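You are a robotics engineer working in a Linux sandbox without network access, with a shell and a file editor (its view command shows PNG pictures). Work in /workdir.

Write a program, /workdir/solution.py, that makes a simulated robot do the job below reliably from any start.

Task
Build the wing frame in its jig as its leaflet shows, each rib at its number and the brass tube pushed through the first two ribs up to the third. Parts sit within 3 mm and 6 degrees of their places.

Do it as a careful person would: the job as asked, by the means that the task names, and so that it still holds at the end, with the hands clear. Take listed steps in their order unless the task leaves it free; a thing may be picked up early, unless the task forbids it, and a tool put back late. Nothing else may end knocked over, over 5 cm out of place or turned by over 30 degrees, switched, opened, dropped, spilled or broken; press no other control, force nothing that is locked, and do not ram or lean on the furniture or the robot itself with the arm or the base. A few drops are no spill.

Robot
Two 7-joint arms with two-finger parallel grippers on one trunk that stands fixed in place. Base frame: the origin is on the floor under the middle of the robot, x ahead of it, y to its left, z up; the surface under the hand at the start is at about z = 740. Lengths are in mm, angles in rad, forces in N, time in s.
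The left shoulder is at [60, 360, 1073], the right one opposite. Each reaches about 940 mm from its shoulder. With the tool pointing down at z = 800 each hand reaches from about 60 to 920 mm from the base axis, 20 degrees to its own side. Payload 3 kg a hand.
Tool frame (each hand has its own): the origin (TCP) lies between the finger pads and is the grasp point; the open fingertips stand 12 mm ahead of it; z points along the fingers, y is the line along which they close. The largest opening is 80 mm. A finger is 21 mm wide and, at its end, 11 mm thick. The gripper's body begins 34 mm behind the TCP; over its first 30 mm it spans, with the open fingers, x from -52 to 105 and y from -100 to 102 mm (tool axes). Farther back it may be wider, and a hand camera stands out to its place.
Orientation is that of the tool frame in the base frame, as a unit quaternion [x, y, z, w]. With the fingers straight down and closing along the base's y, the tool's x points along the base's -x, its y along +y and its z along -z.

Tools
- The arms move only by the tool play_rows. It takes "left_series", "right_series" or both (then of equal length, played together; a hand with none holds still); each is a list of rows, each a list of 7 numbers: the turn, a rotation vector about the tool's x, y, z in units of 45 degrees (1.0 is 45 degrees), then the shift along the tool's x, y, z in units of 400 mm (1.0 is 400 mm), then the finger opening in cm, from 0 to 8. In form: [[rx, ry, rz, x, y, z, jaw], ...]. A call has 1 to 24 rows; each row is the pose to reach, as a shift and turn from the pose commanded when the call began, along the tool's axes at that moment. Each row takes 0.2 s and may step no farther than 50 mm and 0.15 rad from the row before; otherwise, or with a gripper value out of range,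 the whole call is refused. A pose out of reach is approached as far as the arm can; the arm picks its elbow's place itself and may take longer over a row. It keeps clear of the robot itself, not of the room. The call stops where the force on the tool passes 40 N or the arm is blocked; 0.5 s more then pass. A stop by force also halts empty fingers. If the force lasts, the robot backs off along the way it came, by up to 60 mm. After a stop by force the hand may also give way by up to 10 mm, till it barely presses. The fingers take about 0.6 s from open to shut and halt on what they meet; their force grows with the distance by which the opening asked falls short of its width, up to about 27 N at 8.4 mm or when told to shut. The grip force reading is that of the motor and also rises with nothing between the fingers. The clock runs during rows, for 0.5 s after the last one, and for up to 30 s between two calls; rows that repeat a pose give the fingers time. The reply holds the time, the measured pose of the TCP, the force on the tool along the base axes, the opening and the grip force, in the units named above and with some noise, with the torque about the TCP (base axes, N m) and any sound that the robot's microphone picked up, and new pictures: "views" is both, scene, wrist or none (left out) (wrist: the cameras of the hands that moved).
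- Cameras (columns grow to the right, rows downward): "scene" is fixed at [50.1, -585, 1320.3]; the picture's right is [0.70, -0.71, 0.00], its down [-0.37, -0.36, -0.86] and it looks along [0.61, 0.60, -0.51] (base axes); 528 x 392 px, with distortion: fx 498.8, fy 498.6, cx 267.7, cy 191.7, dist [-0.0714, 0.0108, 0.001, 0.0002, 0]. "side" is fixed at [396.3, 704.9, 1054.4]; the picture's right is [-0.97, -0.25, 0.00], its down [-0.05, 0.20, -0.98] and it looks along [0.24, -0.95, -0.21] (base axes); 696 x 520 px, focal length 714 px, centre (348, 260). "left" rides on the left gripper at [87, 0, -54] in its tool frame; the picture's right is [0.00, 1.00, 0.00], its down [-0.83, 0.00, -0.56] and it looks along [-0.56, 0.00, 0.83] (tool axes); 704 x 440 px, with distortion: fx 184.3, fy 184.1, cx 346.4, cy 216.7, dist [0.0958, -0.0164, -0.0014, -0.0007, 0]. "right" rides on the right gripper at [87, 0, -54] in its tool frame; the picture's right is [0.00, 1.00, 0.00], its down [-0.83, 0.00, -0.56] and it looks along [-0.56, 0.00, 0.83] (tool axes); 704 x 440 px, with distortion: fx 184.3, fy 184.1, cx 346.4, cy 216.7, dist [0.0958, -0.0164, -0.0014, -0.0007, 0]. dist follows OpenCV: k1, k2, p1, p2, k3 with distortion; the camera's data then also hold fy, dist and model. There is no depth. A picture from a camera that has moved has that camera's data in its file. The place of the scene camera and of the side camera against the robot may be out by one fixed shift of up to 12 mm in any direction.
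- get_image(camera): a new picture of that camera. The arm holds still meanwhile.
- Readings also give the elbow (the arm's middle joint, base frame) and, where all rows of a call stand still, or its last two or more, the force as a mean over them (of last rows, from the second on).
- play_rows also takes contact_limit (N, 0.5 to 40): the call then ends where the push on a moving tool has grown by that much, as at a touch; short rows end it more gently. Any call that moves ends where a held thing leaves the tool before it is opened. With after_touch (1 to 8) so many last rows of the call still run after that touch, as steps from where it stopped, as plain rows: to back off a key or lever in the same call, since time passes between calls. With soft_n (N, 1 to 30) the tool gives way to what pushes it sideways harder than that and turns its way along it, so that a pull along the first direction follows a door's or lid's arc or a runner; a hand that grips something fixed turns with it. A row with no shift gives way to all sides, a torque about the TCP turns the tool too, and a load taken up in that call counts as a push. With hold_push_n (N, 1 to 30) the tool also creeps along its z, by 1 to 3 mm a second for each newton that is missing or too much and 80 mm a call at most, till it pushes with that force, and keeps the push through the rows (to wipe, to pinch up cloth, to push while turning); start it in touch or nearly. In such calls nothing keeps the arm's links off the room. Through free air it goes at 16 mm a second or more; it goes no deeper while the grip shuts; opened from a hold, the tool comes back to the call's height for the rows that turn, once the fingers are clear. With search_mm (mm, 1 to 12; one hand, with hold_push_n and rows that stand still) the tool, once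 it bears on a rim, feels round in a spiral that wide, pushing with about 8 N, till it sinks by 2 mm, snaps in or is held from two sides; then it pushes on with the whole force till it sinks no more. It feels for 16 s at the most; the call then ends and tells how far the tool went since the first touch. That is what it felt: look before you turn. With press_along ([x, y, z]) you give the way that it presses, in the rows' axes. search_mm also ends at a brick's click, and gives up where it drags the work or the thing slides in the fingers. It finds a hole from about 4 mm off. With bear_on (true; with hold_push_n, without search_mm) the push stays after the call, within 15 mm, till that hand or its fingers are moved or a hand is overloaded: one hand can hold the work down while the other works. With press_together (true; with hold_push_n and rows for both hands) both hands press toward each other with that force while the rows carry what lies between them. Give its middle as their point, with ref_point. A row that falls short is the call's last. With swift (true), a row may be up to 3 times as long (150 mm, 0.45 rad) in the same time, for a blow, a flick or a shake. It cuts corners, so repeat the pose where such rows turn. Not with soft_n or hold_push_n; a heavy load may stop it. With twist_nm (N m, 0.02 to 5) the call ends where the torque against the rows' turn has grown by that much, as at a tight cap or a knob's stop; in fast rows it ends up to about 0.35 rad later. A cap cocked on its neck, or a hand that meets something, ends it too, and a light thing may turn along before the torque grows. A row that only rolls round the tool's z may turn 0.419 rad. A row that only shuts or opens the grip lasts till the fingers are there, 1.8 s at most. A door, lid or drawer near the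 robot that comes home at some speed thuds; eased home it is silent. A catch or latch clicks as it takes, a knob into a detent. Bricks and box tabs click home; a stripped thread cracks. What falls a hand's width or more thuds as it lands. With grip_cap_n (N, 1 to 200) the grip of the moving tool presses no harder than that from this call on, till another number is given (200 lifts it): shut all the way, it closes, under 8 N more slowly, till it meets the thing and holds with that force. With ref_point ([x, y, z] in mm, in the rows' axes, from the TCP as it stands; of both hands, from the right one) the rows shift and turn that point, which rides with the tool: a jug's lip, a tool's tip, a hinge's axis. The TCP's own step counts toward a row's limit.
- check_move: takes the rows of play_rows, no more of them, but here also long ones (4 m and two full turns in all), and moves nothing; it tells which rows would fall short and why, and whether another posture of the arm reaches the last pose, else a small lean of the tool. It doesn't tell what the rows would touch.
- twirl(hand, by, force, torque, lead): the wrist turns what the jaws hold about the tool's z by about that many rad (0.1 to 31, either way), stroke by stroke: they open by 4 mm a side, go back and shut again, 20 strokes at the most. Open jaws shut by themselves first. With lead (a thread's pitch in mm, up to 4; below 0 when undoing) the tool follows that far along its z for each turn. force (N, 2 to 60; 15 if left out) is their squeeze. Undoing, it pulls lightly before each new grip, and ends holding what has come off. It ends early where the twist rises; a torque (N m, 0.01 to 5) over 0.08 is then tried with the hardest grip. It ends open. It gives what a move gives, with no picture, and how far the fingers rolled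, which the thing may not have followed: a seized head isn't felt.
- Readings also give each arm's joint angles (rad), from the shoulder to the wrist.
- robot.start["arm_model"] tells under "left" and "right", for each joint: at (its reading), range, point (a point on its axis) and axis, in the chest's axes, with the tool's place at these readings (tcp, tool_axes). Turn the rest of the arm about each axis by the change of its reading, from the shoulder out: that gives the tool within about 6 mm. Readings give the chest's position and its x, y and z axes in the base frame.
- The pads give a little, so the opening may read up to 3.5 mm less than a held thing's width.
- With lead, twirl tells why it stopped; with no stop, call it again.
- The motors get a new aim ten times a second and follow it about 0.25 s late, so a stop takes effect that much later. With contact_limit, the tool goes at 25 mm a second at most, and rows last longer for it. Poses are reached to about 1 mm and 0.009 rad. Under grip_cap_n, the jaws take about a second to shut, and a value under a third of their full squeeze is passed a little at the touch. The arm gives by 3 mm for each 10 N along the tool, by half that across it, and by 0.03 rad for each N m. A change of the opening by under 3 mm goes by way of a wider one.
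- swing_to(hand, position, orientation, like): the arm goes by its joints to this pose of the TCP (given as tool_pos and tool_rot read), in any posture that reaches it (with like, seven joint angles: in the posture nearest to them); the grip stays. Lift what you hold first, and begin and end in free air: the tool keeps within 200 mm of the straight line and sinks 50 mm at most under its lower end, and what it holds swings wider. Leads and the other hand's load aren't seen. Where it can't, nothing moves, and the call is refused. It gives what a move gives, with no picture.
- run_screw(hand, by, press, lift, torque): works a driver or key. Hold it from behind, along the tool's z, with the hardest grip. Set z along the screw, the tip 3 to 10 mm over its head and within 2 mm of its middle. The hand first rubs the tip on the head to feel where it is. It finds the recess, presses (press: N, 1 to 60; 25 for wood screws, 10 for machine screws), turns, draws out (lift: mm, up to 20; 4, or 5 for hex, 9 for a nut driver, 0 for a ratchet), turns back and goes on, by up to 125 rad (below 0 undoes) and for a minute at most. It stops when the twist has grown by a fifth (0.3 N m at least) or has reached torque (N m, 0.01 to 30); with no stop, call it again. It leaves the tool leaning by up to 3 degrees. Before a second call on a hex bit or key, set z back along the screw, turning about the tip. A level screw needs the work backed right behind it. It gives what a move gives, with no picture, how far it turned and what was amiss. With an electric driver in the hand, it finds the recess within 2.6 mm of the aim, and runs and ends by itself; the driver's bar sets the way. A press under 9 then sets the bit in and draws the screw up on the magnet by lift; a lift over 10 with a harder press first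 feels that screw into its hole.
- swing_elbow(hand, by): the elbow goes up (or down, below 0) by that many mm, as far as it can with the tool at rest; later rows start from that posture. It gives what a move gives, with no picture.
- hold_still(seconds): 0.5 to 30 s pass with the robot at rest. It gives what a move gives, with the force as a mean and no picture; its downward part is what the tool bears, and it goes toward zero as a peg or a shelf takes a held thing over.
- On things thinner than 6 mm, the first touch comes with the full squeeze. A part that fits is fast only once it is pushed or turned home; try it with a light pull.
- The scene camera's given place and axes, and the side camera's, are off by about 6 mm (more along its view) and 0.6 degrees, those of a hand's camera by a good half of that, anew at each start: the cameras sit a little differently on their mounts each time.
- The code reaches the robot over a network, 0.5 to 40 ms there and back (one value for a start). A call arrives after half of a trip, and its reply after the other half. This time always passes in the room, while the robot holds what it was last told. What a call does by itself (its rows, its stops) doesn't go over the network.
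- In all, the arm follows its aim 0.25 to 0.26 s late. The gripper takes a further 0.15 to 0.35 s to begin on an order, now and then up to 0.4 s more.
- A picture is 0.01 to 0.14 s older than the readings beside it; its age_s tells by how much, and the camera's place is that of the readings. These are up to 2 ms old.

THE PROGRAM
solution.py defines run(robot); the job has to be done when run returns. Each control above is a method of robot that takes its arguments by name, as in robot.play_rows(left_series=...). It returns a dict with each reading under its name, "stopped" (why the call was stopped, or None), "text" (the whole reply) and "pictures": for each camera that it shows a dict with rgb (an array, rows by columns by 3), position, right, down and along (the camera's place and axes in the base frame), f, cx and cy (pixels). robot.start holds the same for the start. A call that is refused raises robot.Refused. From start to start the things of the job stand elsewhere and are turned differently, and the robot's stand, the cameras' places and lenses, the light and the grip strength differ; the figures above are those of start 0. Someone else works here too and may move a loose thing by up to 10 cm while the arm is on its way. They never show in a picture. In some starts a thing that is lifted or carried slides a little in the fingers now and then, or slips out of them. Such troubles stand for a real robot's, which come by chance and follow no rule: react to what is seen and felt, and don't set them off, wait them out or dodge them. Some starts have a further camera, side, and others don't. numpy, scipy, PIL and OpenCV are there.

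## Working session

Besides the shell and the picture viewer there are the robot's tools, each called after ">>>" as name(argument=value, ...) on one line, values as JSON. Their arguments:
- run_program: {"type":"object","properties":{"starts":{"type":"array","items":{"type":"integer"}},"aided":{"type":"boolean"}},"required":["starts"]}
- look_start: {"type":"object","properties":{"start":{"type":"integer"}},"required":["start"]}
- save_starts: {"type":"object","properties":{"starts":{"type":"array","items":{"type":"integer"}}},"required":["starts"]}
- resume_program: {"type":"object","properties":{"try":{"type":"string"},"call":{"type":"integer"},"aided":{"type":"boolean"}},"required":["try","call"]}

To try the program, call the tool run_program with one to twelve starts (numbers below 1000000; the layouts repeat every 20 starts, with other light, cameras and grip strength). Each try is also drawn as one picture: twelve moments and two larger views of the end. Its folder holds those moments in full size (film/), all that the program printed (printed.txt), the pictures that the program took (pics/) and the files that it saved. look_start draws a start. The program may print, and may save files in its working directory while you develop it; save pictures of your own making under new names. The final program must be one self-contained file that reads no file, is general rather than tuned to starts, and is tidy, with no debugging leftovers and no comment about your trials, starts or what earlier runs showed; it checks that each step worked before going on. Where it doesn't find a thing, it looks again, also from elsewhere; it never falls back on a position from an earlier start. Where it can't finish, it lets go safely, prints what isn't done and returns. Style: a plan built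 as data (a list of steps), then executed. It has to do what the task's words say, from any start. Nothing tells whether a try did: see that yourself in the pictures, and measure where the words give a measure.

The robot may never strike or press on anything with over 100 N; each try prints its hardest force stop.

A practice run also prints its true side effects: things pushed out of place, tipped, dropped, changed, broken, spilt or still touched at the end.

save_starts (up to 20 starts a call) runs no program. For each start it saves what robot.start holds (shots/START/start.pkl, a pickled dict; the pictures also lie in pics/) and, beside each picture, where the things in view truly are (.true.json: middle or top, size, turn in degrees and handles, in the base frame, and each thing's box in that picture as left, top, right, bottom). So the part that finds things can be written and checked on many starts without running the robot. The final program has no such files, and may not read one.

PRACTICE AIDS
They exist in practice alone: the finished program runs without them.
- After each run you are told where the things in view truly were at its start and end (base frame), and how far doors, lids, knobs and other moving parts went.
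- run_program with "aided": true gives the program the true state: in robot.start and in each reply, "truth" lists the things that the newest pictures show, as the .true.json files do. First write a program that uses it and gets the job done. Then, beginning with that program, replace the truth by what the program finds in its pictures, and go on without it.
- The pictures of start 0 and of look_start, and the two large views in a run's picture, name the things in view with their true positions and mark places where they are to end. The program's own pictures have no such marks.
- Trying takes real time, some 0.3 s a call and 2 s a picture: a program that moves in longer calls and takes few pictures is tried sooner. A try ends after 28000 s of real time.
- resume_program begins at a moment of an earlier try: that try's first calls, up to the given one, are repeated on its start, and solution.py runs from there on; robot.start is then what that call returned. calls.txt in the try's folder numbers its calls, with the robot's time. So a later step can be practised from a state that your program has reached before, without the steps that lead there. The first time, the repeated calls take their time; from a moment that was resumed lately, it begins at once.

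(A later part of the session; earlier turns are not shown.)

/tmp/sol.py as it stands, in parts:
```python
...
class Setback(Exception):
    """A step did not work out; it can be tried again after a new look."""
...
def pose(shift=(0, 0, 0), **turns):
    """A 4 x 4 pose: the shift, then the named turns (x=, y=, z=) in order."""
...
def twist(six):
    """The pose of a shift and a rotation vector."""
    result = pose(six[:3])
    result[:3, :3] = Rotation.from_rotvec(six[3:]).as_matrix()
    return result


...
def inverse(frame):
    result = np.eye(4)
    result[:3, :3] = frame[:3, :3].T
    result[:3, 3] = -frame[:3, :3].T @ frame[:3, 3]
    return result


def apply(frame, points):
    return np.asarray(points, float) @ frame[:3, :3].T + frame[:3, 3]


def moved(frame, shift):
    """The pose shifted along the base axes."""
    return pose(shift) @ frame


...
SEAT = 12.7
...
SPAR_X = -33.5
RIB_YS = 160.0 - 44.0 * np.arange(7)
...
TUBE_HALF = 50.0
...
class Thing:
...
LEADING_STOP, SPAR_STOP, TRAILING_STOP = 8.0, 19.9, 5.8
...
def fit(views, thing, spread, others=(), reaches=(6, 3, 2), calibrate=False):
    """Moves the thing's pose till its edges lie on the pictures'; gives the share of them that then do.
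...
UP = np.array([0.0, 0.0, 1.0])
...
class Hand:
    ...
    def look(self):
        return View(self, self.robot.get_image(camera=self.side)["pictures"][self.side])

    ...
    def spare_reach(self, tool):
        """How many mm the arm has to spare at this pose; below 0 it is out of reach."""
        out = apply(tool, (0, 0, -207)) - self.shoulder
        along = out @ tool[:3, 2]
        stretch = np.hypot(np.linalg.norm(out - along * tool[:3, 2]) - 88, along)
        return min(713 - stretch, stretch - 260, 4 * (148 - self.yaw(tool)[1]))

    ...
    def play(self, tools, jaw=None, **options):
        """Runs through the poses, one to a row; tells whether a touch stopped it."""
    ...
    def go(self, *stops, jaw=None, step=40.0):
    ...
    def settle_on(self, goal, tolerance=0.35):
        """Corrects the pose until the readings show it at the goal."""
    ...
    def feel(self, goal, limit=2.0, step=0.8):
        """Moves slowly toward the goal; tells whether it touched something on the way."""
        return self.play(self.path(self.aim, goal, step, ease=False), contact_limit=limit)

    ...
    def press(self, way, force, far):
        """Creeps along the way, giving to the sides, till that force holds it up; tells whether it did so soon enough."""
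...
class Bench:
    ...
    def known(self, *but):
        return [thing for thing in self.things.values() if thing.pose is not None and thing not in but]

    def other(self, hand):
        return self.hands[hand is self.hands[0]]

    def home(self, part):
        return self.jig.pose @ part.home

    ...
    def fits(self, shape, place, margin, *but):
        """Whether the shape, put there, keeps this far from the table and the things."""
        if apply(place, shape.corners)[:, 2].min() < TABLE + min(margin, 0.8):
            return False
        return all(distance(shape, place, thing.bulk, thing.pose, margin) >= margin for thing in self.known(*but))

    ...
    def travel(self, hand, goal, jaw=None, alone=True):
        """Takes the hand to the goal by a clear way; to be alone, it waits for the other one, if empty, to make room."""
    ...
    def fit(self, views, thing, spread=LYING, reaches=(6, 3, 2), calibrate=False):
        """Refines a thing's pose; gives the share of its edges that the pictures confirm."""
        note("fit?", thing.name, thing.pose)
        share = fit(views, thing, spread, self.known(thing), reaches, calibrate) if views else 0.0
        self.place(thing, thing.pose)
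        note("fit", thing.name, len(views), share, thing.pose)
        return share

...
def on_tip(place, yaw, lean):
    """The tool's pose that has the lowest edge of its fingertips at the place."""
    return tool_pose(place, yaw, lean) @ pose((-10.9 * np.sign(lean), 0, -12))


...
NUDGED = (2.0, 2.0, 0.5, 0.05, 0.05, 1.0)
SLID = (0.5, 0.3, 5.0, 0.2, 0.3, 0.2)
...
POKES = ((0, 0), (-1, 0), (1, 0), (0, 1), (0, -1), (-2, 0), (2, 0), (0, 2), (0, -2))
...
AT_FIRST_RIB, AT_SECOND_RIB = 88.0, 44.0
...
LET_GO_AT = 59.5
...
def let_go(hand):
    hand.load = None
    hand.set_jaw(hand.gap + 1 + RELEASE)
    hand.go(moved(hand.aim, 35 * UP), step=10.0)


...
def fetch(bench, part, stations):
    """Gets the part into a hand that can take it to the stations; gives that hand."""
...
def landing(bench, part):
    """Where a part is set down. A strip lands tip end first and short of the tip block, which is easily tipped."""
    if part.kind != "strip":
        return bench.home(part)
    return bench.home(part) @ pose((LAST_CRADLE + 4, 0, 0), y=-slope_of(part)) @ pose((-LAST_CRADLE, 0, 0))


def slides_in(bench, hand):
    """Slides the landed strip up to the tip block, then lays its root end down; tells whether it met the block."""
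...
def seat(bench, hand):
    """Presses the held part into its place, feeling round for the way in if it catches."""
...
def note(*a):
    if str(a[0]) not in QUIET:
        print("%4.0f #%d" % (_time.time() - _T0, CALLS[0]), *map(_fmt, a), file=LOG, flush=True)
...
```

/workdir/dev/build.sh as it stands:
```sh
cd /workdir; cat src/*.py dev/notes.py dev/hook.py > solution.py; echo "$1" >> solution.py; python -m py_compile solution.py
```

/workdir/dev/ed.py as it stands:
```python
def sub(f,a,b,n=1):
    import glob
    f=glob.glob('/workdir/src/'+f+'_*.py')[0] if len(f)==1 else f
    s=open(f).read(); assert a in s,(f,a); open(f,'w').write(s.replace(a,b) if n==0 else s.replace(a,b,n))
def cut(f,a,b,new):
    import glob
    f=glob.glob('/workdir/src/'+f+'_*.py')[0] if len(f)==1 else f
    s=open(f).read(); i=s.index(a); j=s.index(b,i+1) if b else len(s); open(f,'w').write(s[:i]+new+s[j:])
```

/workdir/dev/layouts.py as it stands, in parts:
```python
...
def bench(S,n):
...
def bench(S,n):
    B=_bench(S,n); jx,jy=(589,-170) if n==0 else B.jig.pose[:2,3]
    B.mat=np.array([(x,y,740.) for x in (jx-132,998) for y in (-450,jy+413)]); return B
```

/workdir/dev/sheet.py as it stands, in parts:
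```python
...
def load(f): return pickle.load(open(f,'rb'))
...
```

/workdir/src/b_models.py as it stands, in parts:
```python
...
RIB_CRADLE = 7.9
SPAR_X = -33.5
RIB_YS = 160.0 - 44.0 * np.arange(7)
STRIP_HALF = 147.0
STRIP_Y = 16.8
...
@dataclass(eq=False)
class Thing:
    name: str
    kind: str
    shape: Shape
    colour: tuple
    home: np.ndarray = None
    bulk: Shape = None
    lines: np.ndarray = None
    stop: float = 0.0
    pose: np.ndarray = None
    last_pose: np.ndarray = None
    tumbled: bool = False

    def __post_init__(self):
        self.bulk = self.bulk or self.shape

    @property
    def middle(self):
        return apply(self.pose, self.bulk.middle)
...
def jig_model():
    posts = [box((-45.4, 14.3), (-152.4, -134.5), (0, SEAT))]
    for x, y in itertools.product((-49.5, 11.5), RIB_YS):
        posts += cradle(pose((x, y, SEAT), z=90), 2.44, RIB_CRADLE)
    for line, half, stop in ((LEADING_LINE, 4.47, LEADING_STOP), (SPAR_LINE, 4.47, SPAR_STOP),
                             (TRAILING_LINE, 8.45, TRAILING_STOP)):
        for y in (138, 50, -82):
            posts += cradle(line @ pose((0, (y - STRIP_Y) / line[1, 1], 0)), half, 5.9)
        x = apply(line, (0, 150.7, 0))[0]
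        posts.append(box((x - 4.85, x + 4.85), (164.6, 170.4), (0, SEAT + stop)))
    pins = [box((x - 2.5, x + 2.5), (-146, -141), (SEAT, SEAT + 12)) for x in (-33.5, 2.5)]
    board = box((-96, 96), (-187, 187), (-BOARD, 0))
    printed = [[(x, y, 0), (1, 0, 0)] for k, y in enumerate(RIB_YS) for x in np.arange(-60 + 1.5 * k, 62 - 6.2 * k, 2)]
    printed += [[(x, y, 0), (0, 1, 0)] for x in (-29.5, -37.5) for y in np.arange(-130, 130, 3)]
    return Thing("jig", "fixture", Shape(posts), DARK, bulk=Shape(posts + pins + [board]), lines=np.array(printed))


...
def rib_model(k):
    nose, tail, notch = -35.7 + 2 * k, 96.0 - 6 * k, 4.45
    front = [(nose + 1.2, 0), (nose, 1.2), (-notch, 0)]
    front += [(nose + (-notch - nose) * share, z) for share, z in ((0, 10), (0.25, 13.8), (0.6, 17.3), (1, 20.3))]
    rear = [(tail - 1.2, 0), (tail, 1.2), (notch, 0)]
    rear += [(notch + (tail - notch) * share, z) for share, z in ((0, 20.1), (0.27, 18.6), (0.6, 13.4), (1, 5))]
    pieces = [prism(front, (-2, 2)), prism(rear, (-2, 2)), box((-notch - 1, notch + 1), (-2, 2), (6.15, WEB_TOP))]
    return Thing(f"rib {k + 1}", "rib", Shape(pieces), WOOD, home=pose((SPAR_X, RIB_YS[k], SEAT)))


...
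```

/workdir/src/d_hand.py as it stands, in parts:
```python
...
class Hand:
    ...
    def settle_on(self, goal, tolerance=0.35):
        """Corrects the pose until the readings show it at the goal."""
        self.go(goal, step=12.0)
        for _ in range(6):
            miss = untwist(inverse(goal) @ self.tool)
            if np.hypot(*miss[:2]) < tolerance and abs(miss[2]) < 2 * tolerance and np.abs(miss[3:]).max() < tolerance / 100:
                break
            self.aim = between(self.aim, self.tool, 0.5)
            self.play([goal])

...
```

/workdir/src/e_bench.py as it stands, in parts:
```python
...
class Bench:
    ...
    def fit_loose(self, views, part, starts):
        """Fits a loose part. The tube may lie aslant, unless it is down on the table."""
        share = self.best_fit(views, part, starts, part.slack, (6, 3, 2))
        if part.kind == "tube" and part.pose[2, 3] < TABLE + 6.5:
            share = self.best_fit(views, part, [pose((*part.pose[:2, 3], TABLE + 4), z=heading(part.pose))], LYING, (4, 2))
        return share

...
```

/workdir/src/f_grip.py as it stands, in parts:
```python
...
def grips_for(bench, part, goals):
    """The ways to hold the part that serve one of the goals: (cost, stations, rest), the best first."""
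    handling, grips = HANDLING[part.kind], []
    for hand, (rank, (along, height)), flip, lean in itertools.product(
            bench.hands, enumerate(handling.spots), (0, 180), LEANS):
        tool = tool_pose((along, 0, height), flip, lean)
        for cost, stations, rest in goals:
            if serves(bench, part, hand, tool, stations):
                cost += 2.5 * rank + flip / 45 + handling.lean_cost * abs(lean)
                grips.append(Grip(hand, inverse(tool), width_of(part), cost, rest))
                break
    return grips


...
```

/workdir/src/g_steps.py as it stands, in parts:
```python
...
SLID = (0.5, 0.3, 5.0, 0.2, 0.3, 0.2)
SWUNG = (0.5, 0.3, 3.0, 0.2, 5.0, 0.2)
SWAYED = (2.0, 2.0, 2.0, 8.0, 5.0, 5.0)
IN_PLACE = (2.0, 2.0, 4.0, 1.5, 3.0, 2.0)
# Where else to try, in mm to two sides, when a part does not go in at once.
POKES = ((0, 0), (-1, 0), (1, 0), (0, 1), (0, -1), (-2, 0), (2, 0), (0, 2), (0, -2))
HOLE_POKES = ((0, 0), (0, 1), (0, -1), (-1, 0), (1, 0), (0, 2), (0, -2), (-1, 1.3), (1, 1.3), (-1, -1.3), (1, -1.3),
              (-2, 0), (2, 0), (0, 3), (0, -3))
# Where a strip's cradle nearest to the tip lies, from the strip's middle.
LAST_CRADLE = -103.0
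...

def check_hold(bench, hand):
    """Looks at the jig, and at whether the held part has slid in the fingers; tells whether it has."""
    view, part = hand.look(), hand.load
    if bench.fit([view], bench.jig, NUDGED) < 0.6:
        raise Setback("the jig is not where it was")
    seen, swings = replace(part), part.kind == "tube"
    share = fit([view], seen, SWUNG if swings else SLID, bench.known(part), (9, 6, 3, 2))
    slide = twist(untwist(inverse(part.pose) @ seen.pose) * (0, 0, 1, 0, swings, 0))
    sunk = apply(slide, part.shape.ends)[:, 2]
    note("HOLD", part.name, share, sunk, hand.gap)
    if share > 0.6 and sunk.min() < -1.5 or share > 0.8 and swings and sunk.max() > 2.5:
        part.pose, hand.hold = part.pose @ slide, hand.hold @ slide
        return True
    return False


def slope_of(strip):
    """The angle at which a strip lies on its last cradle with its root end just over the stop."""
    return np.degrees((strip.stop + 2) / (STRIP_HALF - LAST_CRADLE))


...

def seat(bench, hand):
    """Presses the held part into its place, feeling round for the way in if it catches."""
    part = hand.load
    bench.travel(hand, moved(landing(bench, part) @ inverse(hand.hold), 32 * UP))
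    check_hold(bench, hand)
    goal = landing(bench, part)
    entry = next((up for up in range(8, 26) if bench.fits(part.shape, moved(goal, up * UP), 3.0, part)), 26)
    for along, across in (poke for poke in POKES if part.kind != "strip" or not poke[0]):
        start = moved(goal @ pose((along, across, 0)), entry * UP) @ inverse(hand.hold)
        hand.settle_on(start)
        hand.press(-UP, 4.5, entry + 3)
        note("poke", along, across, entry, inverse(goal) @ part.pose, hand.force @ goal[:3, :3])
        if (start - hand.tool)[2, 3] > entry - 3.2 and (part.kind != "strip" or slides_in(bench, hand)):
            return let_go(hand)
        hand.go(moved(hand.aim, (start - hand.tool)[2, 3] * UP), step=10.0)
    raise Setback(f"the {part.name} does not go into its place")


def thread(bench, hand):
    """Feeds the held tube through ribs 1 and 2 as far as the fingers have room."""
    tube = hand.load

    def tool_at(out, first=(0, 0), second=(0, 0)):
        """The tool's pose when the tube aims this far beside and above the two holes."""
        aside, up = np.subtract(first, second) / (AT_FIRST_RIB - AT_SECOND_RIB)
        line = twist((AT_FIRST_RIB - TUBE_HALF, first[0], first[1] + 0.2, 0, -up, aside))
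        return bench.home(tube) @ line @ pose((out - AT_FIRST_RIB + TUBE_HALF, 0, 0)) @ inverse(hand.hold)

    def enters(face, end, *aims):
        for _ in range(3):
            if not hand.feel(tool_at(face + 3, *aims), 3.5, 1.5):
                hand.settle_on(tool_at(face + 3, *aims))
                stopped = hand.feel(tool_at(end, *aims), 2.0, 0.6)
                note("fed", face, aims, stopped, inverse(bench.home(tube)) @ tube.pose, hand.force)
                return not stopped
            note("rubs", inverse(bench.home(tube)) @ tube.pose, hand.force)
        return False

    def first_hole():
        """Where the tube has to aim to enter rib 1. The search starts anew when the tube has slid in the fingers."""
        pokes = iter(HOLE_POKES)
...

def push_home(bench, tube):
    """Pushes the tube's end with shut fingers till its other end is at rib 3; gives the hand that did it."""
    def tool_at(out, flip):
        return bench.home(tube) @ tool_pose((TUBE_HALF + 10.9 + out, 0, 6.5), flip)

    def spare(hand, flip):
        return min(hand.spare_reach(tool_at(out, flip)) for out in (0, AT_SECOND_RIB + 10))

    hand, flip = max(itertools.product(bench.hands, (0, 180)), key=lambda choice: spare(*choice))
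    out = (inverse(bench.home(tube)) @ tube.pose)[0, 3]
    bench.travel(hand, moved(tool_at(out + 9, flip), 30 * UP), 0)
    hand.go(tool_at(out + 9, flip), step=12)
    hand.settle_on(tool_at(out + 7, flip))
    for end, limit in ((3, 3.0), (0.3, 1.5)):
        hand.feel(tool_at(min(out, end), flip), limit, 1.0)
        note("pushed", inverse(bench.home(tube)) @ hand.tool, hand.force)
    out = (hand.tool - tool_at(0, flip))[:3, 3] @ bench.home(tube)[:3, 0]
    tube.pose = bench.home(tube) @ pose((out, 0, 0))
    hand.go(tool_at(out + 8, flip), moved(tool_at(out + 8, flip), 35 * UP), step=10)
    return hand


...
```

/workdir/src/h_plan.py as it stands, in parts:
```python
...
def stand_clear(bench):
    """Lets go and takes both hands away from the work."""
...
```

```bash
cd /workdir/dev; cat > /tmp/e6.py <<'E'
from ed import *
# models
sub('b','''    stop: float = 0.0
''','''    stop: float = 0.0
    overhang: int = 0
''')
sub('b','''SPAR_X = -33.5
''','''SPAR_X = -33.5
CRADLE_YS = (138, 50, -82)
''')
sub('b','for y in (138, 50, -82):','for y in CRADLE_YS:')
sub('b','''WOOD, home=pose((SPAR_X, RIB_YS[k], SEAT)))''','''WOOD, home=pose((SPAR_X, RIB_YS[k], SEAT)), overhang=overhang)''')
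sub('b','''    return Thing(f"rib {k + 1}"''','''    overhang = int(RIB_YS[k] > max(CRADLE_YS)) - int(RIB_YS[k] < min(CRADLE_YS))
    return Thing(f"rib {k + 1}"''')
sub('b','''class Thing:
''','''class Thing:
    """home: a part's place in the jig. stop: the height of the post at a strip's root end.

    overhang: 1 for a rib that stands rootward of all the spar's cradles, -1 for one that stands tipward.
    """
''')
sub('f','''cost += 2.5 * rank + flip / 45 + handling.lean_cost * abs(lean)''','''cost += 2.5 * rank + flip / 45 + handling.lean_cost * abs(lean) + 12 * (part.overhang == -hand.sign)''')
sub('d','for _ in range(6):\n            miss','for _ in range(10):\n            miss')
sub('e','''        """Fits a loose part. The tube may lie aslant, unless it is down on the table."""
''','''        """Fits a loose part. The tube may have slipped lengthwise, and may lie aslant unless it is down on the table."""
        if part.kind == "tube":
            starts = [start @ pose((along, 0, 0)) for start in starts for along in (0, -6, 6)]
''')
# steps
sub('g','SWUNG = (0.5, 0.3, 3.0, 0.2, 5.0, 0.2)\n','')
sub('g','POKES = ((0, 0), (-1, 0)','POKES = ((0, 0), (0, 0), (-1, 0)')
cut('g','HOLE_POKES =','# Where a strip','''# A tube that aims too high or aside would tip the rib; one that aims too low is stopped harmlessly.
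HOLE_POKES = ((0, 0), (0, 0.7), (0, 1.4), (-1, 0.5), (1, 0.5))
''')
cut('g','def check_hold','def slope_of','''def check_jig(bench, view):
    if bench.fit([view], bench.jig, NUDGED) < 0.6:
        raise Setback("the jig is not where it was")


def check_hold(bench, hand):
    """Looks at the jig, and at how far the held part has slid down in the fingers."""
    view, part = hand.look(), hand.load
    check_jig(bench, view)
    seen = replace(part)
    share = fit([view], seen, SLID, bench.known(part), (9, 6, 3, 2))
    sunk = (inverse(part.pose) @ seen.pose)[2, 3]
    note("HOLD", part.name, share, sunk, hand.gap)
    if share > 0.6 and sunk < -1.5:
        part.pose, hand.hold = part.pose @ pose(sunk * UP), hand.hold @ pose(sunk * UP)


def guard_spar(bench, keeper):
    """Stands the shut fingers just over the lower spar's outer cradle on their side, so that it cannot be levered out."""
    y = max(CRADLE_YS) if keeper.sign > 0 else min(CRADLE_YS)
    tool = bench.jig.pose @ on_tip((SPAR_X, y, SEAT + 7.3), -90 * keeper.sign, 0)
    if keeper.spare_reach(tool) > 3:
        with contextlib.suppress(OutOfReach):
            bench.travel(keeper, moved(tool, 35 * UP), 0)
            keeper.go(moved(tool, 4 * UP), step=12.0)
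            keeper.settle_on(tool)
    note("guard", inverse(tool) @ keeper.tool, keeper.force)


''')
cut('g','def seat','def push_home','''def seat(bench, hand):
    """Presses the held part into its place, feeling round for the way in if it catches."""
    part = hand.load
    bench.travel(hand, moved(landing(bench, part) @ inverse(hand.hold), 32 * UP))
    if part.overhang == hand.sign:
        guard_spar(bench, bench.other(hand))
    for along, across in (poke for poke in POKES if part.kind != "strip" or not poke[0]):
        check_hold(bench, hand)
        goal = landing(bench, part)
        entry = next((up for up in range(8, 26) if bench.fits(part.shape, moved(goal, up * UP), 3.0, part)), 26)
        start = moved(goal @ pose((along, across, 0)), entry * UP) @ inverse(hand.hold)
        hand.settle_on(start)
        hand.press(-UP, 4.5, entry + 3)
        note("poke", along, across, entry, inverse(goal) @ part.pose, hand.force @ goal[:3, :3])
        if (start - hand.tool)[2, 3] > entry - 3.2 and (part.kind != "strip" or slides_in(bench, hand)):
            return let_go(hand)
        hand.go(moved(goal, 32 * UP) @ inverse(hand.hold), step=10.0) if False else hand.go(moved(hand.aim, (32 - entry + (start - hand.tool)[2, 3]) * UP), step=10.0)
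    raise Setback(f"the {part.name} does not go into its place")


def find_tip(bench, hand):
    """Bears the held tube's tip down on the spar's stop.

    That turns the tube back if it has swung in the fingers, and tells the height of its tip.
    """
    def top():
        return bench.jig.pose @ pose((SPAR_X, 166.5, SEAT + SPAR_STOP), z=90)

    def tool_at(up):
        return moved(top(), up * UP) @ pose(y=-2) @ pose(-edge) @ inverse(hand.hold)

    edge, grip = np.array([2 - TUBE_HALF, 0, -4]), inverse(hand.hold)[0, 3]
    bench.travel(hand, tool_at(22))
    check_jig(bench, hand.look())
    hand.settle_on(tool_at(17))
    stopped = hand.feel(tool_at(-1), 8.0, 1.5)
    hand.play([hand.aim] * 3)
    rise = top()[2, 3] - apply(hand.load.pose, edge)[2]
    note("TIP", stopped, rise, hand.force)
    hand.hold = hand.hold @ pose((grip, 0, 0), y=np.degrees(rise / (grip - edge[0]))) @ pose((-grip, 0, 0))
    hand.go(tool_at(4), step=12)


def thread(bench, hand):
    """Feeds the held tube through ribs 1 and 2 as far as the fingers have room."""
    tube = hand.load

    def tool_at(out, first=(0, 0), second=(0, 0)):
        """The tool's pose when the tube aims this far beside and above the two holes."""
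        aside, up = np.subtract(first, second) / (AT_FIRST_RIB - AT_SECOND_RIB)
        line = twist((AT_FIRST_RIB - TUBE_HALF, *first, 0, -up, aside))
        return bench.home(tube) @ line @ pose((out - AT_FIRST_RIB + TUBE_HALF, 0, 0)) @ inverse(hand.hold)

    def enters(face, end, *aims):
        if all(hand.feel(tool_at(face + 3, *aims), 3.5, 1.5) for _ in range(3)):
            raise Setback("the tube jams")
        hand.settle_on(tool_at(face + 3, *aims))
        stopped = hand.feel(tool_at(end, *aims), 2.0, 0.6)
        note("fed", face, aims, stopped, inverse(bench.home(tube)) @ tube.pose, hand.force)
        return not stopped

    def enters_first(aim):
        find_tip(bench, hand)
        outside_rib = tool_at(AT_FIRST_RIB + 8, aim, aim)
        hand.go(moved(outside_rib, (hand.aim - outside_rib)[2, 3] * UP), outside_rib, step=12)
        entered = enters(AT_FIRST_RIB, AT_FIRST_RIB - 6, aim, aim)
        if not entered:
            hand.go(outside_rib, step=6)
        return entered

    last = LET_GO_AT - inverse(hand.hold)[0, 3]
    first = next(filter(enters_first, HOLE_POKES), None)
    try:
        if first is None or not any(enters(AT_SECOND_RIB, last, first, np.add(first, poke)) for poke in HOLE_POKES):
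            raise Setback("the tube does not go through the ribs")
    except Setback:
        hand.go(moved(hand.aim, (tool_at(AT_FIRST_RIB + 8) - hand.aim)[:3, 3] * (1, 1, 0)), step=3)
        raise
    let_go(hand)


''')
sub('g','hand.go(moved(goal, 32 * UP) @ inverse(hand.hold), step=10.0) if False else ','')
E
PYTHONPATH=. python /tmp/e6.py; cd ..; cat > dev/x5.py <<'E'
def main(bench):
    tube = bench.things["tube"]
    stations = [bench.home(tube) @ pose((out, 0, 0)) for out in (AT_SECOND_RIB - 2, AT_FIRST_RIB + 8)]
    hand = fetch(bench, tube, stations)
    edge = np.array([2 - TUBE_HALF, 0, -4]); rear = np.array([TUBE_HALF - 2, 0, -4])
    def top(): return bench.jig.pose @ pose((SPAR_X, 166.5, SEAT + SPAR_STOP), z=90)
    def touch(tag):
        t = lambda up: moved(top(), up * UP) @ pose(y=-2) @ pose(-edge) @ inverse(hand.hold)
        hand.settle_on(t(2.5)); hand.look()
        for up in np.arange(1.2, -1.3, -0.4):
            hand.play([t(up)] * 4); note("TOUCH", tag, apply(tube.pose, edge)[2] - top()[2, 3], hand.force[2])
            if hand.force[2] > 0.9: break
        hand.go(t(4), step=12)
    bench.travel(hand, moved(top(), 22 * UP) @ pose(y=-2) @ pose(-edge) @ inverse(hand.hold)); check_jig(bench, hand.look())
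    touch("raw")
    find_tip(bench, hand); touch("after")
    # feign a droop of 8 degrees
    grip = inverse(hand.hold)[0, 3]
    hand.hold = hand.hold @ pose((grip, 0, 0), y=8) @ pose((-grip, 0, 0))
    find_tip(bench, hand); touch("after droop")
    find_tip(bench, hand); touch("after 2")
    stand_clear(bench)
E
sh dev/build.sh "$(cat dev/x5.py)"
```

```text
(no output)
```

>>> run_program(starts=[76,46,81,68], aided=true)

```text
start 76: the program ran to its end; ended at 206 s after 115 calls; force stops 0; side effects: none; picture: runs/040_start76/film.png
truly, at the start (base frame, mm): wing jig middle [639.0, -220.0, 763.0], turned -90.0 degrees; first rib middle [675.0, 54.0, 762.0], turned -1.0 degrees; second rib middle [771.0, 51.0, 762.0], turned -1.0 degrees; third rib middle [611.0, 51.0, 762.0], turned -1.0 degrees; fourth rib middle [707.0, 47.0, 762.0], turned -1.0 degrees; fifth rib middle [579.0, 47.0, 762.0], turned -1.0 degrees; sixth rib middle [739.0, 43.0, 762.0], turned -1.0 degrees; seventh rib middle [643.0, 42.0, 762.0], turned -1.0 degrees; spruce spar middle [800.0, -220.0, 761.0], turned -90.0 degrees; spruce spar middle [823.0, -220.0, 761.0], turned -90.0 degrees; balsa leading edge middle [846.0, -220.0, 763.0], turned -90.0 degrees; balsa trailing edge middle [873.0, -220.0, 761.0], turned -90.0 degrees; brass joiner tube middle [755.0, -282.0, 744.0], turned 86.0 degrees; balsa tip block middle [842.0, 1.0, 750.0], turned -10.0 degrees; rib holder middle [675.0, 39.0, 749.0], turned -1.0 degrees; brass nose weight middle [580.0, -520.0, 752.0], turned -90.0 degrees
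truly, at the end (base frame, mm): wing jig middle [639.0, -220.0, 763.0], turned -90.0 degrees; first rib middle [675.0, 54.0, 762.0], turned -1.0 degrees; second rib middle [771.0, 51.0, 762.0], turned -1.0 degrees; third rib middle [611.0, 51.0, 762.0], turned -1.0 degrees; fourth rib middle [707.0, 47.0, 762.0], turned -1.0 degrees; fifth rib middle [579.0, 47.0, 762.0], turned -1.0 degrees; sixth rib middle [739.0, 43.0, 762.0], turned -1.0 degrees; seventh rib middle [643.0, 42.0, 762.0], turned -1.0 degrees; spruce spar middle [791.0, -219.0, 761.0], turned -90.0 degrees; spruce spar middle [802.0, -219.0, 761.0], turned -90.0 degrees; balsa leading edge middle [846.0, -220.0, 763.0], turned -90.0 degrees; balsa trailing edge middle [873.0, -220.0, 761.0], turned -90.0 degrees; brass joiner tube middle [755.0, -282.0, 744.0], turned 86.0 degrees; balsa tip block middle [842.0, 1.0, 750.0], turned -10.0 degrees; stick holder middle [825.0, -220.0, 751.0], turned -90.0 degrees; wing frame leaflet middle [984.0, -130.0, 873.0], turned -90.0 degrees
truly, parts that move: brown mailer lid turns from 90 (shut) to 0 (open) degrees: -0 at the start, -0 to -0 on the way, -0 at the end; brown mailer back wall turns from 90 (shut) to 0 (open) degrees: -0 at the start, -0 to -0 on the way, -0 at the end

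start 46: the program ran to its end; ended at 268 s after 181 calls; force stops 0; side effects: none; picture: runs/040_start46/film.png
truly, at the start (base frame, mm): wing jig middle [539.0, -70.0, 763.0], turned -90.0 degrees; first rib middle [549.0, 253.0, 762.0], turned 1.0 degrees; second rib middle [645.0, 252.0, 762.0], turned 1.0 degrees; third rib middle [485.0, 247.0, 762.0], turned 1.0 degrees; fourth rib middle [581.0, 247.0, 762.0], turned 1.0 degrees; fifth rib middle [453.0, 243.0, 762.0], turned 1.0 degrees; sixth rib middle [613.0, 244.0, 762.0], turned 1.0 degrees; seventh rib middle [517.0, 240.0, 762.0], turned 1.0 degrees; spruce spar middle [691.0, -52.0, 761.0], turned -92.0 degrees; spruce spar middle [714.0, -53.0, 761.0], turned -92.0 degrees; balsa leading edge middle [737.0, -54.0, 763.0], turned -92.0 degrees; balsa trailing edge middle [764.0, -55.0, 761.0], turned -92.0 degrees; brass joiner tube middle [668.0, -51.0, 762.0], turned -92.0 degrees; balsa tip block middle [720.0, 199.0, 750.0], turned -17.0 degrees; rib holder middle [550.0, 238.0, 749.0], turned 1.0 degrees; stick holder middle [716.0, -53.0, 751.0], turned -92.0 degrees
truly, at the end (base frame, mm): wing jig middle [539.0, -70.0, 763.0], turned -90.0 degrees; first rib middle [549.0, 253.0, 762.0], turned 1.0 degrees; second rib middle [645.0, 252.0, 762.0], turned 1.0 degrees; third rib middle [485.0, 247.0, 762.0], turned 1.0 degrees; fourth rib middle [581.0, 247.0, 762.0], turned 1.0 degrees; fifth rib middle [453.0, 243.0, 762.0], turned 1.0 degrees; sixth rib middle [613.0, 244.0, 762.0], turned 1.0 degrees; seventh rib middle [517.0, 240.0, 762.0], turned 1.0 degrees; spruce spar middle [692.0, -52.0, 761.0], turned -92.0 degrees; spruce spar middle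 [714.0, -53.0, 761.0], turned -92.0 degrees; balsa leading edge middle [737.0, -54.0, 763.0], turned -92.0 degrees; balsa trailing edge middle [764.0, -55.0, 761.0], turned -92.0 degrees; brass joiner tube middle [669.0, -51.0, 762.0], turned -92.0 degrees; balsa tip block middle [720.0, 199.0, 750.0], turned -17.0 degrees; grey motor pod middle [704.0, -505.0, 775.0], turned -90.0 degrees; blue fin middle [709.0, -585.0, 782.0], turned -90.0 degrees
truly, parts that move: brown mailer right lid wing turns from 90 (shut) to 0 (open) degrees: 0 at the start, 0 to 0 on the way, 0 at the end

start 81: the program ran to its end; ended at 349 s after 228 calls; force stops 0; side effects: none; picture: runs/040_start81/film.png
truly, at the start (base frame, mm): wing jig middle [639.0, -70.0, 763.0], turned -90.0 degrees; first rib middle [638.0, 231.0, 762.0], turned -8.0 degrees; second rib middle [733.0, 216.0, 762.0], turned -8.0 degrees; third rib middle [574.0, 236.0, 762.0], turned -8.0 degrees; fourth rib middle [669.0, 221.0, 762.0], turned -8.0 degrees; fifth rib middle [542.0, 237.0, 762.0], turned -8.0 degrees; sixth rib middle [700.0, 212.0, 762.0], turned -8.0 degrees; seventh rib middle [605.0, 224.0, 762.0], turned -8.0 degrees; spruce spar middle [800.0, -70.0, 761.0], turned -90.0 degrees; spruce spar middle [823.0, -70.0, 761.0], turned -90.0 degrees; balsa leading edge middle [846.0, -70.0, 763.0], turned -90.0 degrees; balsa trailing edge middle [873.0, -70.0, 761.0], turned -90.0 degrees; brass joiner tube middle [755.0, -15.0, 744.0], turned 91.0 degrees; balsa tip block middle [823.0, 250.0, 750.0], turned 17.0 degrees; rib holder middle [636.0, 216.0, 749.0], turned -8.0 degrees; brass nose weight middle [580.0, -370.0, 752.0], turned -90.0 degrees
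truly, at the end (base frame, mm): wing jig middle [639.0, -70.0, 763.0], turned -90.0 degrees; first rib middle [638.0, 231.0, 762.0], turned -8.0 degrees; second rib middle [733.0, 216.0, 762.0], turned -8.0 degrees; third rib middle [574.0, 236.0, 762.0], turned -8.0 degrees; fourth rib middle [669.0, 221.0, 762.0], turned -8.0 degrees; fifth rib middle [542.0, 237.0, 762.0], turned -8.0 degrees; sixth rib middle [700.0, 212.0, 762.0], turned -8.0 degrees; seventh rib middle [605.0, 224.0, 762.0], turned -8.0 degrees; spruce spar middle [800.0, -70.0, 761.0], turned -90.0 degrees; spruce spar middle [823.0, -70.0, 761.0], turned -90.0 degrees; balsa leading edge middle [846.0, -70.0, 763.0], turned -90.0 degrees; balsa trailing edge middle [873.0, -70.0, 761.0], turned -90.0 degrees; brass joiner tube middle [756.0, 60.0, 744.0], turned 91.0 degrees; balsa tip block middle [823.0, 250.0, 750.0], turned 17.0 degrees; green outer wing middle [580.0, -513.0, 763.0], turned -90.0 degrees; green wing's holder middle [580.0, -525.0, 749.0], turned -90.0 degrees
truly, parts that move: brown mailer right lid wing turns from 90 (shut) to 0 (open) degrees: 0 at the start, 0 to 0 on the way, 0 at the end; brown mailer right back ear turns from 90 (shut) to 0 (open) degrees: 0 at the start, 0 to 0 on the way, 0 at the end

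start 68: the program ran to its end; ended at 293 s after 205 calls; force stops 0; side effects: none; picture: runs/040_start68/film.png
truly, at the start (base frame, mm): wing jig middle [589.0, -120.0, 763.0], turned -90.0 degrees; first rib middle [614.0, 204.0, 762.0], turned 4.0 degrees; second rib middle [710.0, 208.0, 762.0], turned 4.0 degrees; third rib middle [551.0, 196.0, 762.0], turned 4.0 degrees; fourth rib middle [647.0, 200.0, 762.0], turned 4.0 degrees; fifth rib middle [519.0, 189.0, 762.0], turned 4.0 degrees; sixth rib middle [679.0, 198.0, 762.0], turned 4.0 degrees; seventh rib middle [583.0, 190.0, 762.0], turned 4.0 degrees; spruce spar middle [741.0, -101.0, 761.0], turned -90.0 degrees; spruce spar middle [764.0, -101.0, 761.0], turned -90.0 degrees; balsa leading edge middle [787.0, -101.0, 763.0], turned -90.0 degrees; balsa trailing edge middle [814.0, -101.0, 761.0], turned -90.0 degrees; brass joiner tube middle [718.0, -80.0, 760.0], turned 87.0 degrees; balsa tip block middle [793.0, 183.0, 750.0], turned 3.0 degrees; rib holder middle [615.0, 189.0, 749.0], turned 4.0 degrees; yellow flight battery middle [605.0, -420.0, 752.0], turned -86.0 degrees
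truly, at the end (base frame, mm): wing jig middle [589.0, -120.0, 763.0], turned -90.0 degrees; first rib middle [614.0, 204.0, 762.0], turned 4.0 degrees; second rib middle [710.0, 208.0, 762.0], turned 4.0 degrees; third rib middle [551.0, 196.0, 762.0], turned 4.0 degrees; fourth rib middle [647.0, 200.0, 762.0], turned 4.0 degrees; fifth rib middle [519.0, 189.0, 762.0], turned 4.0 degrees; sixth rib middle [679.0, 198.0, 762.0], turned 4.0 degrees; seventh rib middle [583.0, 190.0, 762.0], turned 4.0 degrees; spruce spar middle [745.0, -101.0, 761.0], turned -92.0 degrees; spruce spar middle [764.0, -101.0, 761.0], turned -90.0 degrees; balsa leading edge middle [787.0, -101.0, 763.0], turned -90.0 degrees; balsa trailing edge middle [814.0, -101.0, 761.0], turned -90.0 degrees; brass joiner tube middle [718.0, -80.0, 760.0], turned 88.0 degrees; balsa tip block middle [793.0, 183.0, 750.0], turned 3.0 degrees; green outer wing middle [530.0, -563.0, 763.0], turned -90.0 degrees; brown mailer right lid wing middle [585.0, 540.0, 741.0], turned to 0.0 degrees (shut 90.0, open 0.0)
truly, parts that move: brown mailer right lid wing turns from 90 (shut) to 0 (open) degrees: 0 at the start, 0 to 0 on the way, 0 at the end; brown mailer lid turns from 90 (shut) to 0 (open) degrees: -0 at the start, -0 to -0 on the way, -0 at the end
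```

```bash
cd /workdir; for s in 46 81 68; do echo == $s; grep -E "TOUCH|TIP|T-held|gripped|Error|Setback" runs/040_start$s/log.txt | cut -c1-110; done; tail -5 runs/040_start76/log.txt
```

```text
== 46
 175 #76 gripped tube 6.90 8.00 (-0.09 -0.54 -0.07) (-0.08 0.24 -0.01)
 188 #80 T-held tube (-1.07 -0.00 0.04) (-90.00 4.00)
 193 #82 T-held tube (-1.29 -0.20 -0.55) (-90.00 4.00)
 194 #83 TOUCH raw 1.87 0.03
 196 #84 TOUCH raw 1.87 -0.29
 199 #85 TOUCH raw 0.87 0.01
 200 #86 TOUCH raw 0.87 0.09
 202 #87 TOUCH raw 0.17 1.09
 207 #90 T-held tube (-0.76 -0.35 0.33) (-90.00 4.00)
 216 #93 TIP False 0.41 (-0.17 0.19 2.71)
 227 #102 T-held tube (-0.70 -0.39 -0.20) (-90.00 3.00)
 229 #103 TOUCH after 1.13 -0.06
 231 #104 TOUCH after 1.13 -0.03
 233 #105 TOUCH after 0.13 0.20
 235 #106 TOUCH after 0.13 0.14
 236 #107 TOUCH after 0.11 2.20
 242 #110 T-held tube (-0.82 -0.40 -2.17) (-90.00 10.00)
 257 #120 TIP False -0.73 (-0.35 0.21 4.09)
 269 #127 T-held tube (-0.63 -0.23 -0.20) (-90.00 2.00)
 271 #128 TOUCH after droop 1.58 -0.31
 273 #129 TOUCH after droop 0.58 -0.28
 274 #130 TOUCH after droop 0.58 0.01
 276 #131 TOUCH after droop 0.58 0.04
 278 #132 TOUCH after droop -0.02 0.90
 281 #133 TOUCH after droop -0.01 1.93
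 286 #136 T-held tube (-0.33 -0.38 -0.34) (-90.00 2.00)
 304 #148 TIP False 0.01 (0.14 0.17 1.38)
 320 #161 T-held tube (-0.74 0.08 -0.10) (-90.00 2.00)
 322 #162 TOUCH after 2 1.32 0.09
 323 #163 TOUCH after 2 0.22 -0.02
 325 #164 TOUCH after 2 0.22 -0.15
 327 #165 TOUCH after 2 -0.10 1.49
== 81
 261 #97 gripped tube 6.90 8.00 (0.15 0.08 -0.26) (0.03 -0.17 0.08)
 275 #101 T-held tube (0.35 0.32 0.13) (90.00 3.00)
 289 #113 T-held tube (0.20 -0.26 -0.09) (90.00 3.00)
 291 #114 TOUCH raw 1.16 -0.09
 292 #115 TOUCH raw 1.16 -0.27
 294 #116 TOUCH raw 0.76 0.61
 296 #117 TOUCH raw 0.66 0.47
 298 #118 TOUCH raw 0.44 1.97
 304 #121 T-held tube (0.90 -0.17 -0.22) (90.00 3.00)
 321 #134 TIP False 0.28 (0.51 0.12 1.33)
 339 #147 T-held tube (0.22 0.49 0.13) (90.00 3.00)
 340 #148 TOUCH after 1.72 0.08
 342 #149 TOUCH after 0.32 -0.15
 344 #150 TOUCH after 0.32 0.03
 346 #151 TOUCH after 0.32 -0.09
 348 #152 TOUCH after -0.36 0.63
 350 #153 TOUCH after -0.36 0.58
 352 #154 TOUCH after -0.29 1.84
 358 #157 T-held tube (0.05 0.23 -2.03) (90.00 9.00)
 376 #170 TIP False 0.53 (0.12 0.58 2.60)
 391 #183 T-held tube (0.24 0.02 1.16) (90.00 3.00)
 393 #184 TOUCH after droop 1.19 -0.19
 394 #185 TOUCH after droop 1.19 -0.13
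 396 #186 TOUCH after droop 0.49 0.23
 398 #187 TOUCH after droop 0.39 -0.22
 400 #188 TOUCH after droop -0.42 0.54
 402 #189 TOUCH after droop -0.42 0.61
 404 #190 TOUCH after droop -0.42 0.75
 409 #193 T-held tube (0.83 0.32 0.94) (90.00 3.00)
 420 #198 TIP False 0.92 (0.08 -0.60 0.57)
 435 #211 T-held tube (0.83 0.27 0.35) (90.00 3.00)
 437 #212 TOUCH after 2 1.26 -0.11
 439 #213 TOUCH after 2 1.36 -0.10
 441 #214 TOUCH after 2 1.36 -0.12
 443 #215 TOUCH after 2 0.16 -0.01
 445 #216 TOUCH after 2 -0.24 0.77
 447 #217 TOUCH after 2 -0.24 0.26
 449 #218 TOUCH after 2 -0.92 2.48
== 68
 181 #75 gripped tube 6.90 8.00 (-0.25 0.19 -0.02) (-0.05 -0.41 0.12)
 194 #79 T-held tube (0.03 0.19 -0.03) (90.00 2.00)
 200 #82 T-held tube (0.49 -0.61 -0.27) (90.00 2.00)
 202 #83 TOUCH raw 1.21 0.32
 203 #84 TOUCH raw 0.31 -0.15
 205 #85 TOUCH raw 0.31 0.15
 207 #86 TOUCH raw 0.47 1.48
 213 #89 T-held tube (0.22 0.04 -0.44) (90.00 2.00)
 231 #102 TIP False 0.70 (0.46 0.56 1.97)
 241 #111 T-held tube (0.65 -0.26 0.17) (90.00 2.00)
 242 #112 TOUCH after 1.04 -0.43
 244 #113 TOUCH after 1.14 -0.29
 246 #114 TOUCH after 0.04 0.11
 248 #115 TOUCH after 0.04 -0.21
 250 #116 TOUCH after -0.06 -0.01
 251 #117 TOUCH after -0.36 0.59
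 253 #118 TOUCH after -0.25 1.27
 259 #121 T-held tube (0.38 -0.24 -4.43) (90.00 9.00)
 280 #134 TIP False -0.92 (-0.14 0.30 1.54)
 295 #147 T-held tube (0.12 0.63 0.48) (90.00 2.00)
 297 #148 TOUCH after droop 1.23 -0.03
 299 #149 TOUCH after droop 0.33 -0.21
 301 #150 TOUCH after droop 0.33 -0.37
 303 #151 TOUCH after droop 0.33 -0.34
 305 #152 TOUCH after droop -0.27 0.63
 307 #153 TOUCH after droop -0.27 0.88
 309 #154 TOUCH after droop -0.35 1.99
 314 #157 T-held tube (0.05 -0.36 1.39) (90.00 2.00)
 326 #164 TIP False 0.91 (0.10 -0.04 0.25)
 343 #177 T-held tube (0.04 0.13 0.49) (90.00 2.00)
 345 #178 TOUCH after 2 1.43 -0.03
 347 #179 TOUCH after 2 1.43 -0.24
 348 #180 TOUCH after 2 0.43 0.08
 350 #181 TOUCH after 2 0.43 0.32
 352 #182 TOUCH after 2 0.43 0.15
 354 #183 TOUCH after 2 -0.35 0.69
 356 #184 TOUCH after 2 -0.23 0.86
    hand = fetch(bench, tube, stations)
  File "solution.py", line 1610, in fetch
    raise Setback(f"there is no room to grip the {part.name}")
<run_path>.Setback: there is no room to grip the tube
```

```bash
cd /workdir; for d in runs/039* runs/040*; do echo $d $(stat -c '%y' $d/solution.py | cut -c12-19) $(stat -c '%y' $d/log.txt | cut -c12-19) $(tail -1 $d/log.txt | cut -c1-12) $(grep -E '^ *[0-9]+ #' $d/log.txt | tail -1 | cut -c1-12); done; nproc
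cd dev; cat > /tmp/e7.py <<'E'
from ed import *
sub('g','''    stopped = hand.feel(tool_at(-1), 8.0, 1.5)
    hand.play([hand.aim] * 3)
''','''    for depth in (0.8, 1.6, 2.4, 3.2):
        hand.feel(tool_at(-depth), 8.0, 1.5)
        hand.play([hand.aim] * 3)
        if hand.force[2] > 0.8:
            break
''')
sub('g','note("TIP", stopped, rise','note("TIP", depth, rise')
sub('g','''HOLE_POKES = ((0, 0), (0, 0.7), (0, 1.4), (-1, 0.5), (1, 0.5))''','''HOLE_POKES = ((0, 0), (0, 0.6), (0, 1.2), (-1, 0.5), (1, 0.5))''')
sub('g','''twist((AT_FIRST_RIB - TUBE_HALF, *first, 0, -up, aside))''','''twist((AT_FIRST_RIB - TUBE_HALF, first[0], first[1] - 0.3, 0, -up, aside))''')
sub('g','''    def top():
        return bench.jig.pose @ pose((SPAR_X, 166.5, SEAT + SPAR_STOP), z=90)

''','''    def top():
        return bench.jig.pose @ pose((SPAR_X, 166.5, SEAT + SPAR_STOP), z=90)

''')
E
PYTHONPATH=. python /tmp/e7.py; cd ..; sh dev/build.sh ''
```

```text
runs/039_start46 18:06:48 18:31:34 1484 #827 UN 1484 #827 UN
runs/039_start68 18:06:48 18:36:30 1780 #912 UN 1780 #912 UN
runs/039_start76 18:06:45 19:05:10 3504 #1615 U 3504 #1615 U
runs/039_start81 18:06:47 19:02:25 3336 #1510 U 3336 #1510 U
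runs/040_start46 19:17:41 19:23:49 365 #181 pa 365 #181 pa
runs/040_start68 19:17:40 19:24:18 396 #205 pa 396 #205 pa
runs/040_start76 19:17:41 19:21:41 238 #115 Tr
runs/040_start81 19:17:41 19:25:42 478 #228 pa 478 #228 pa
2
```

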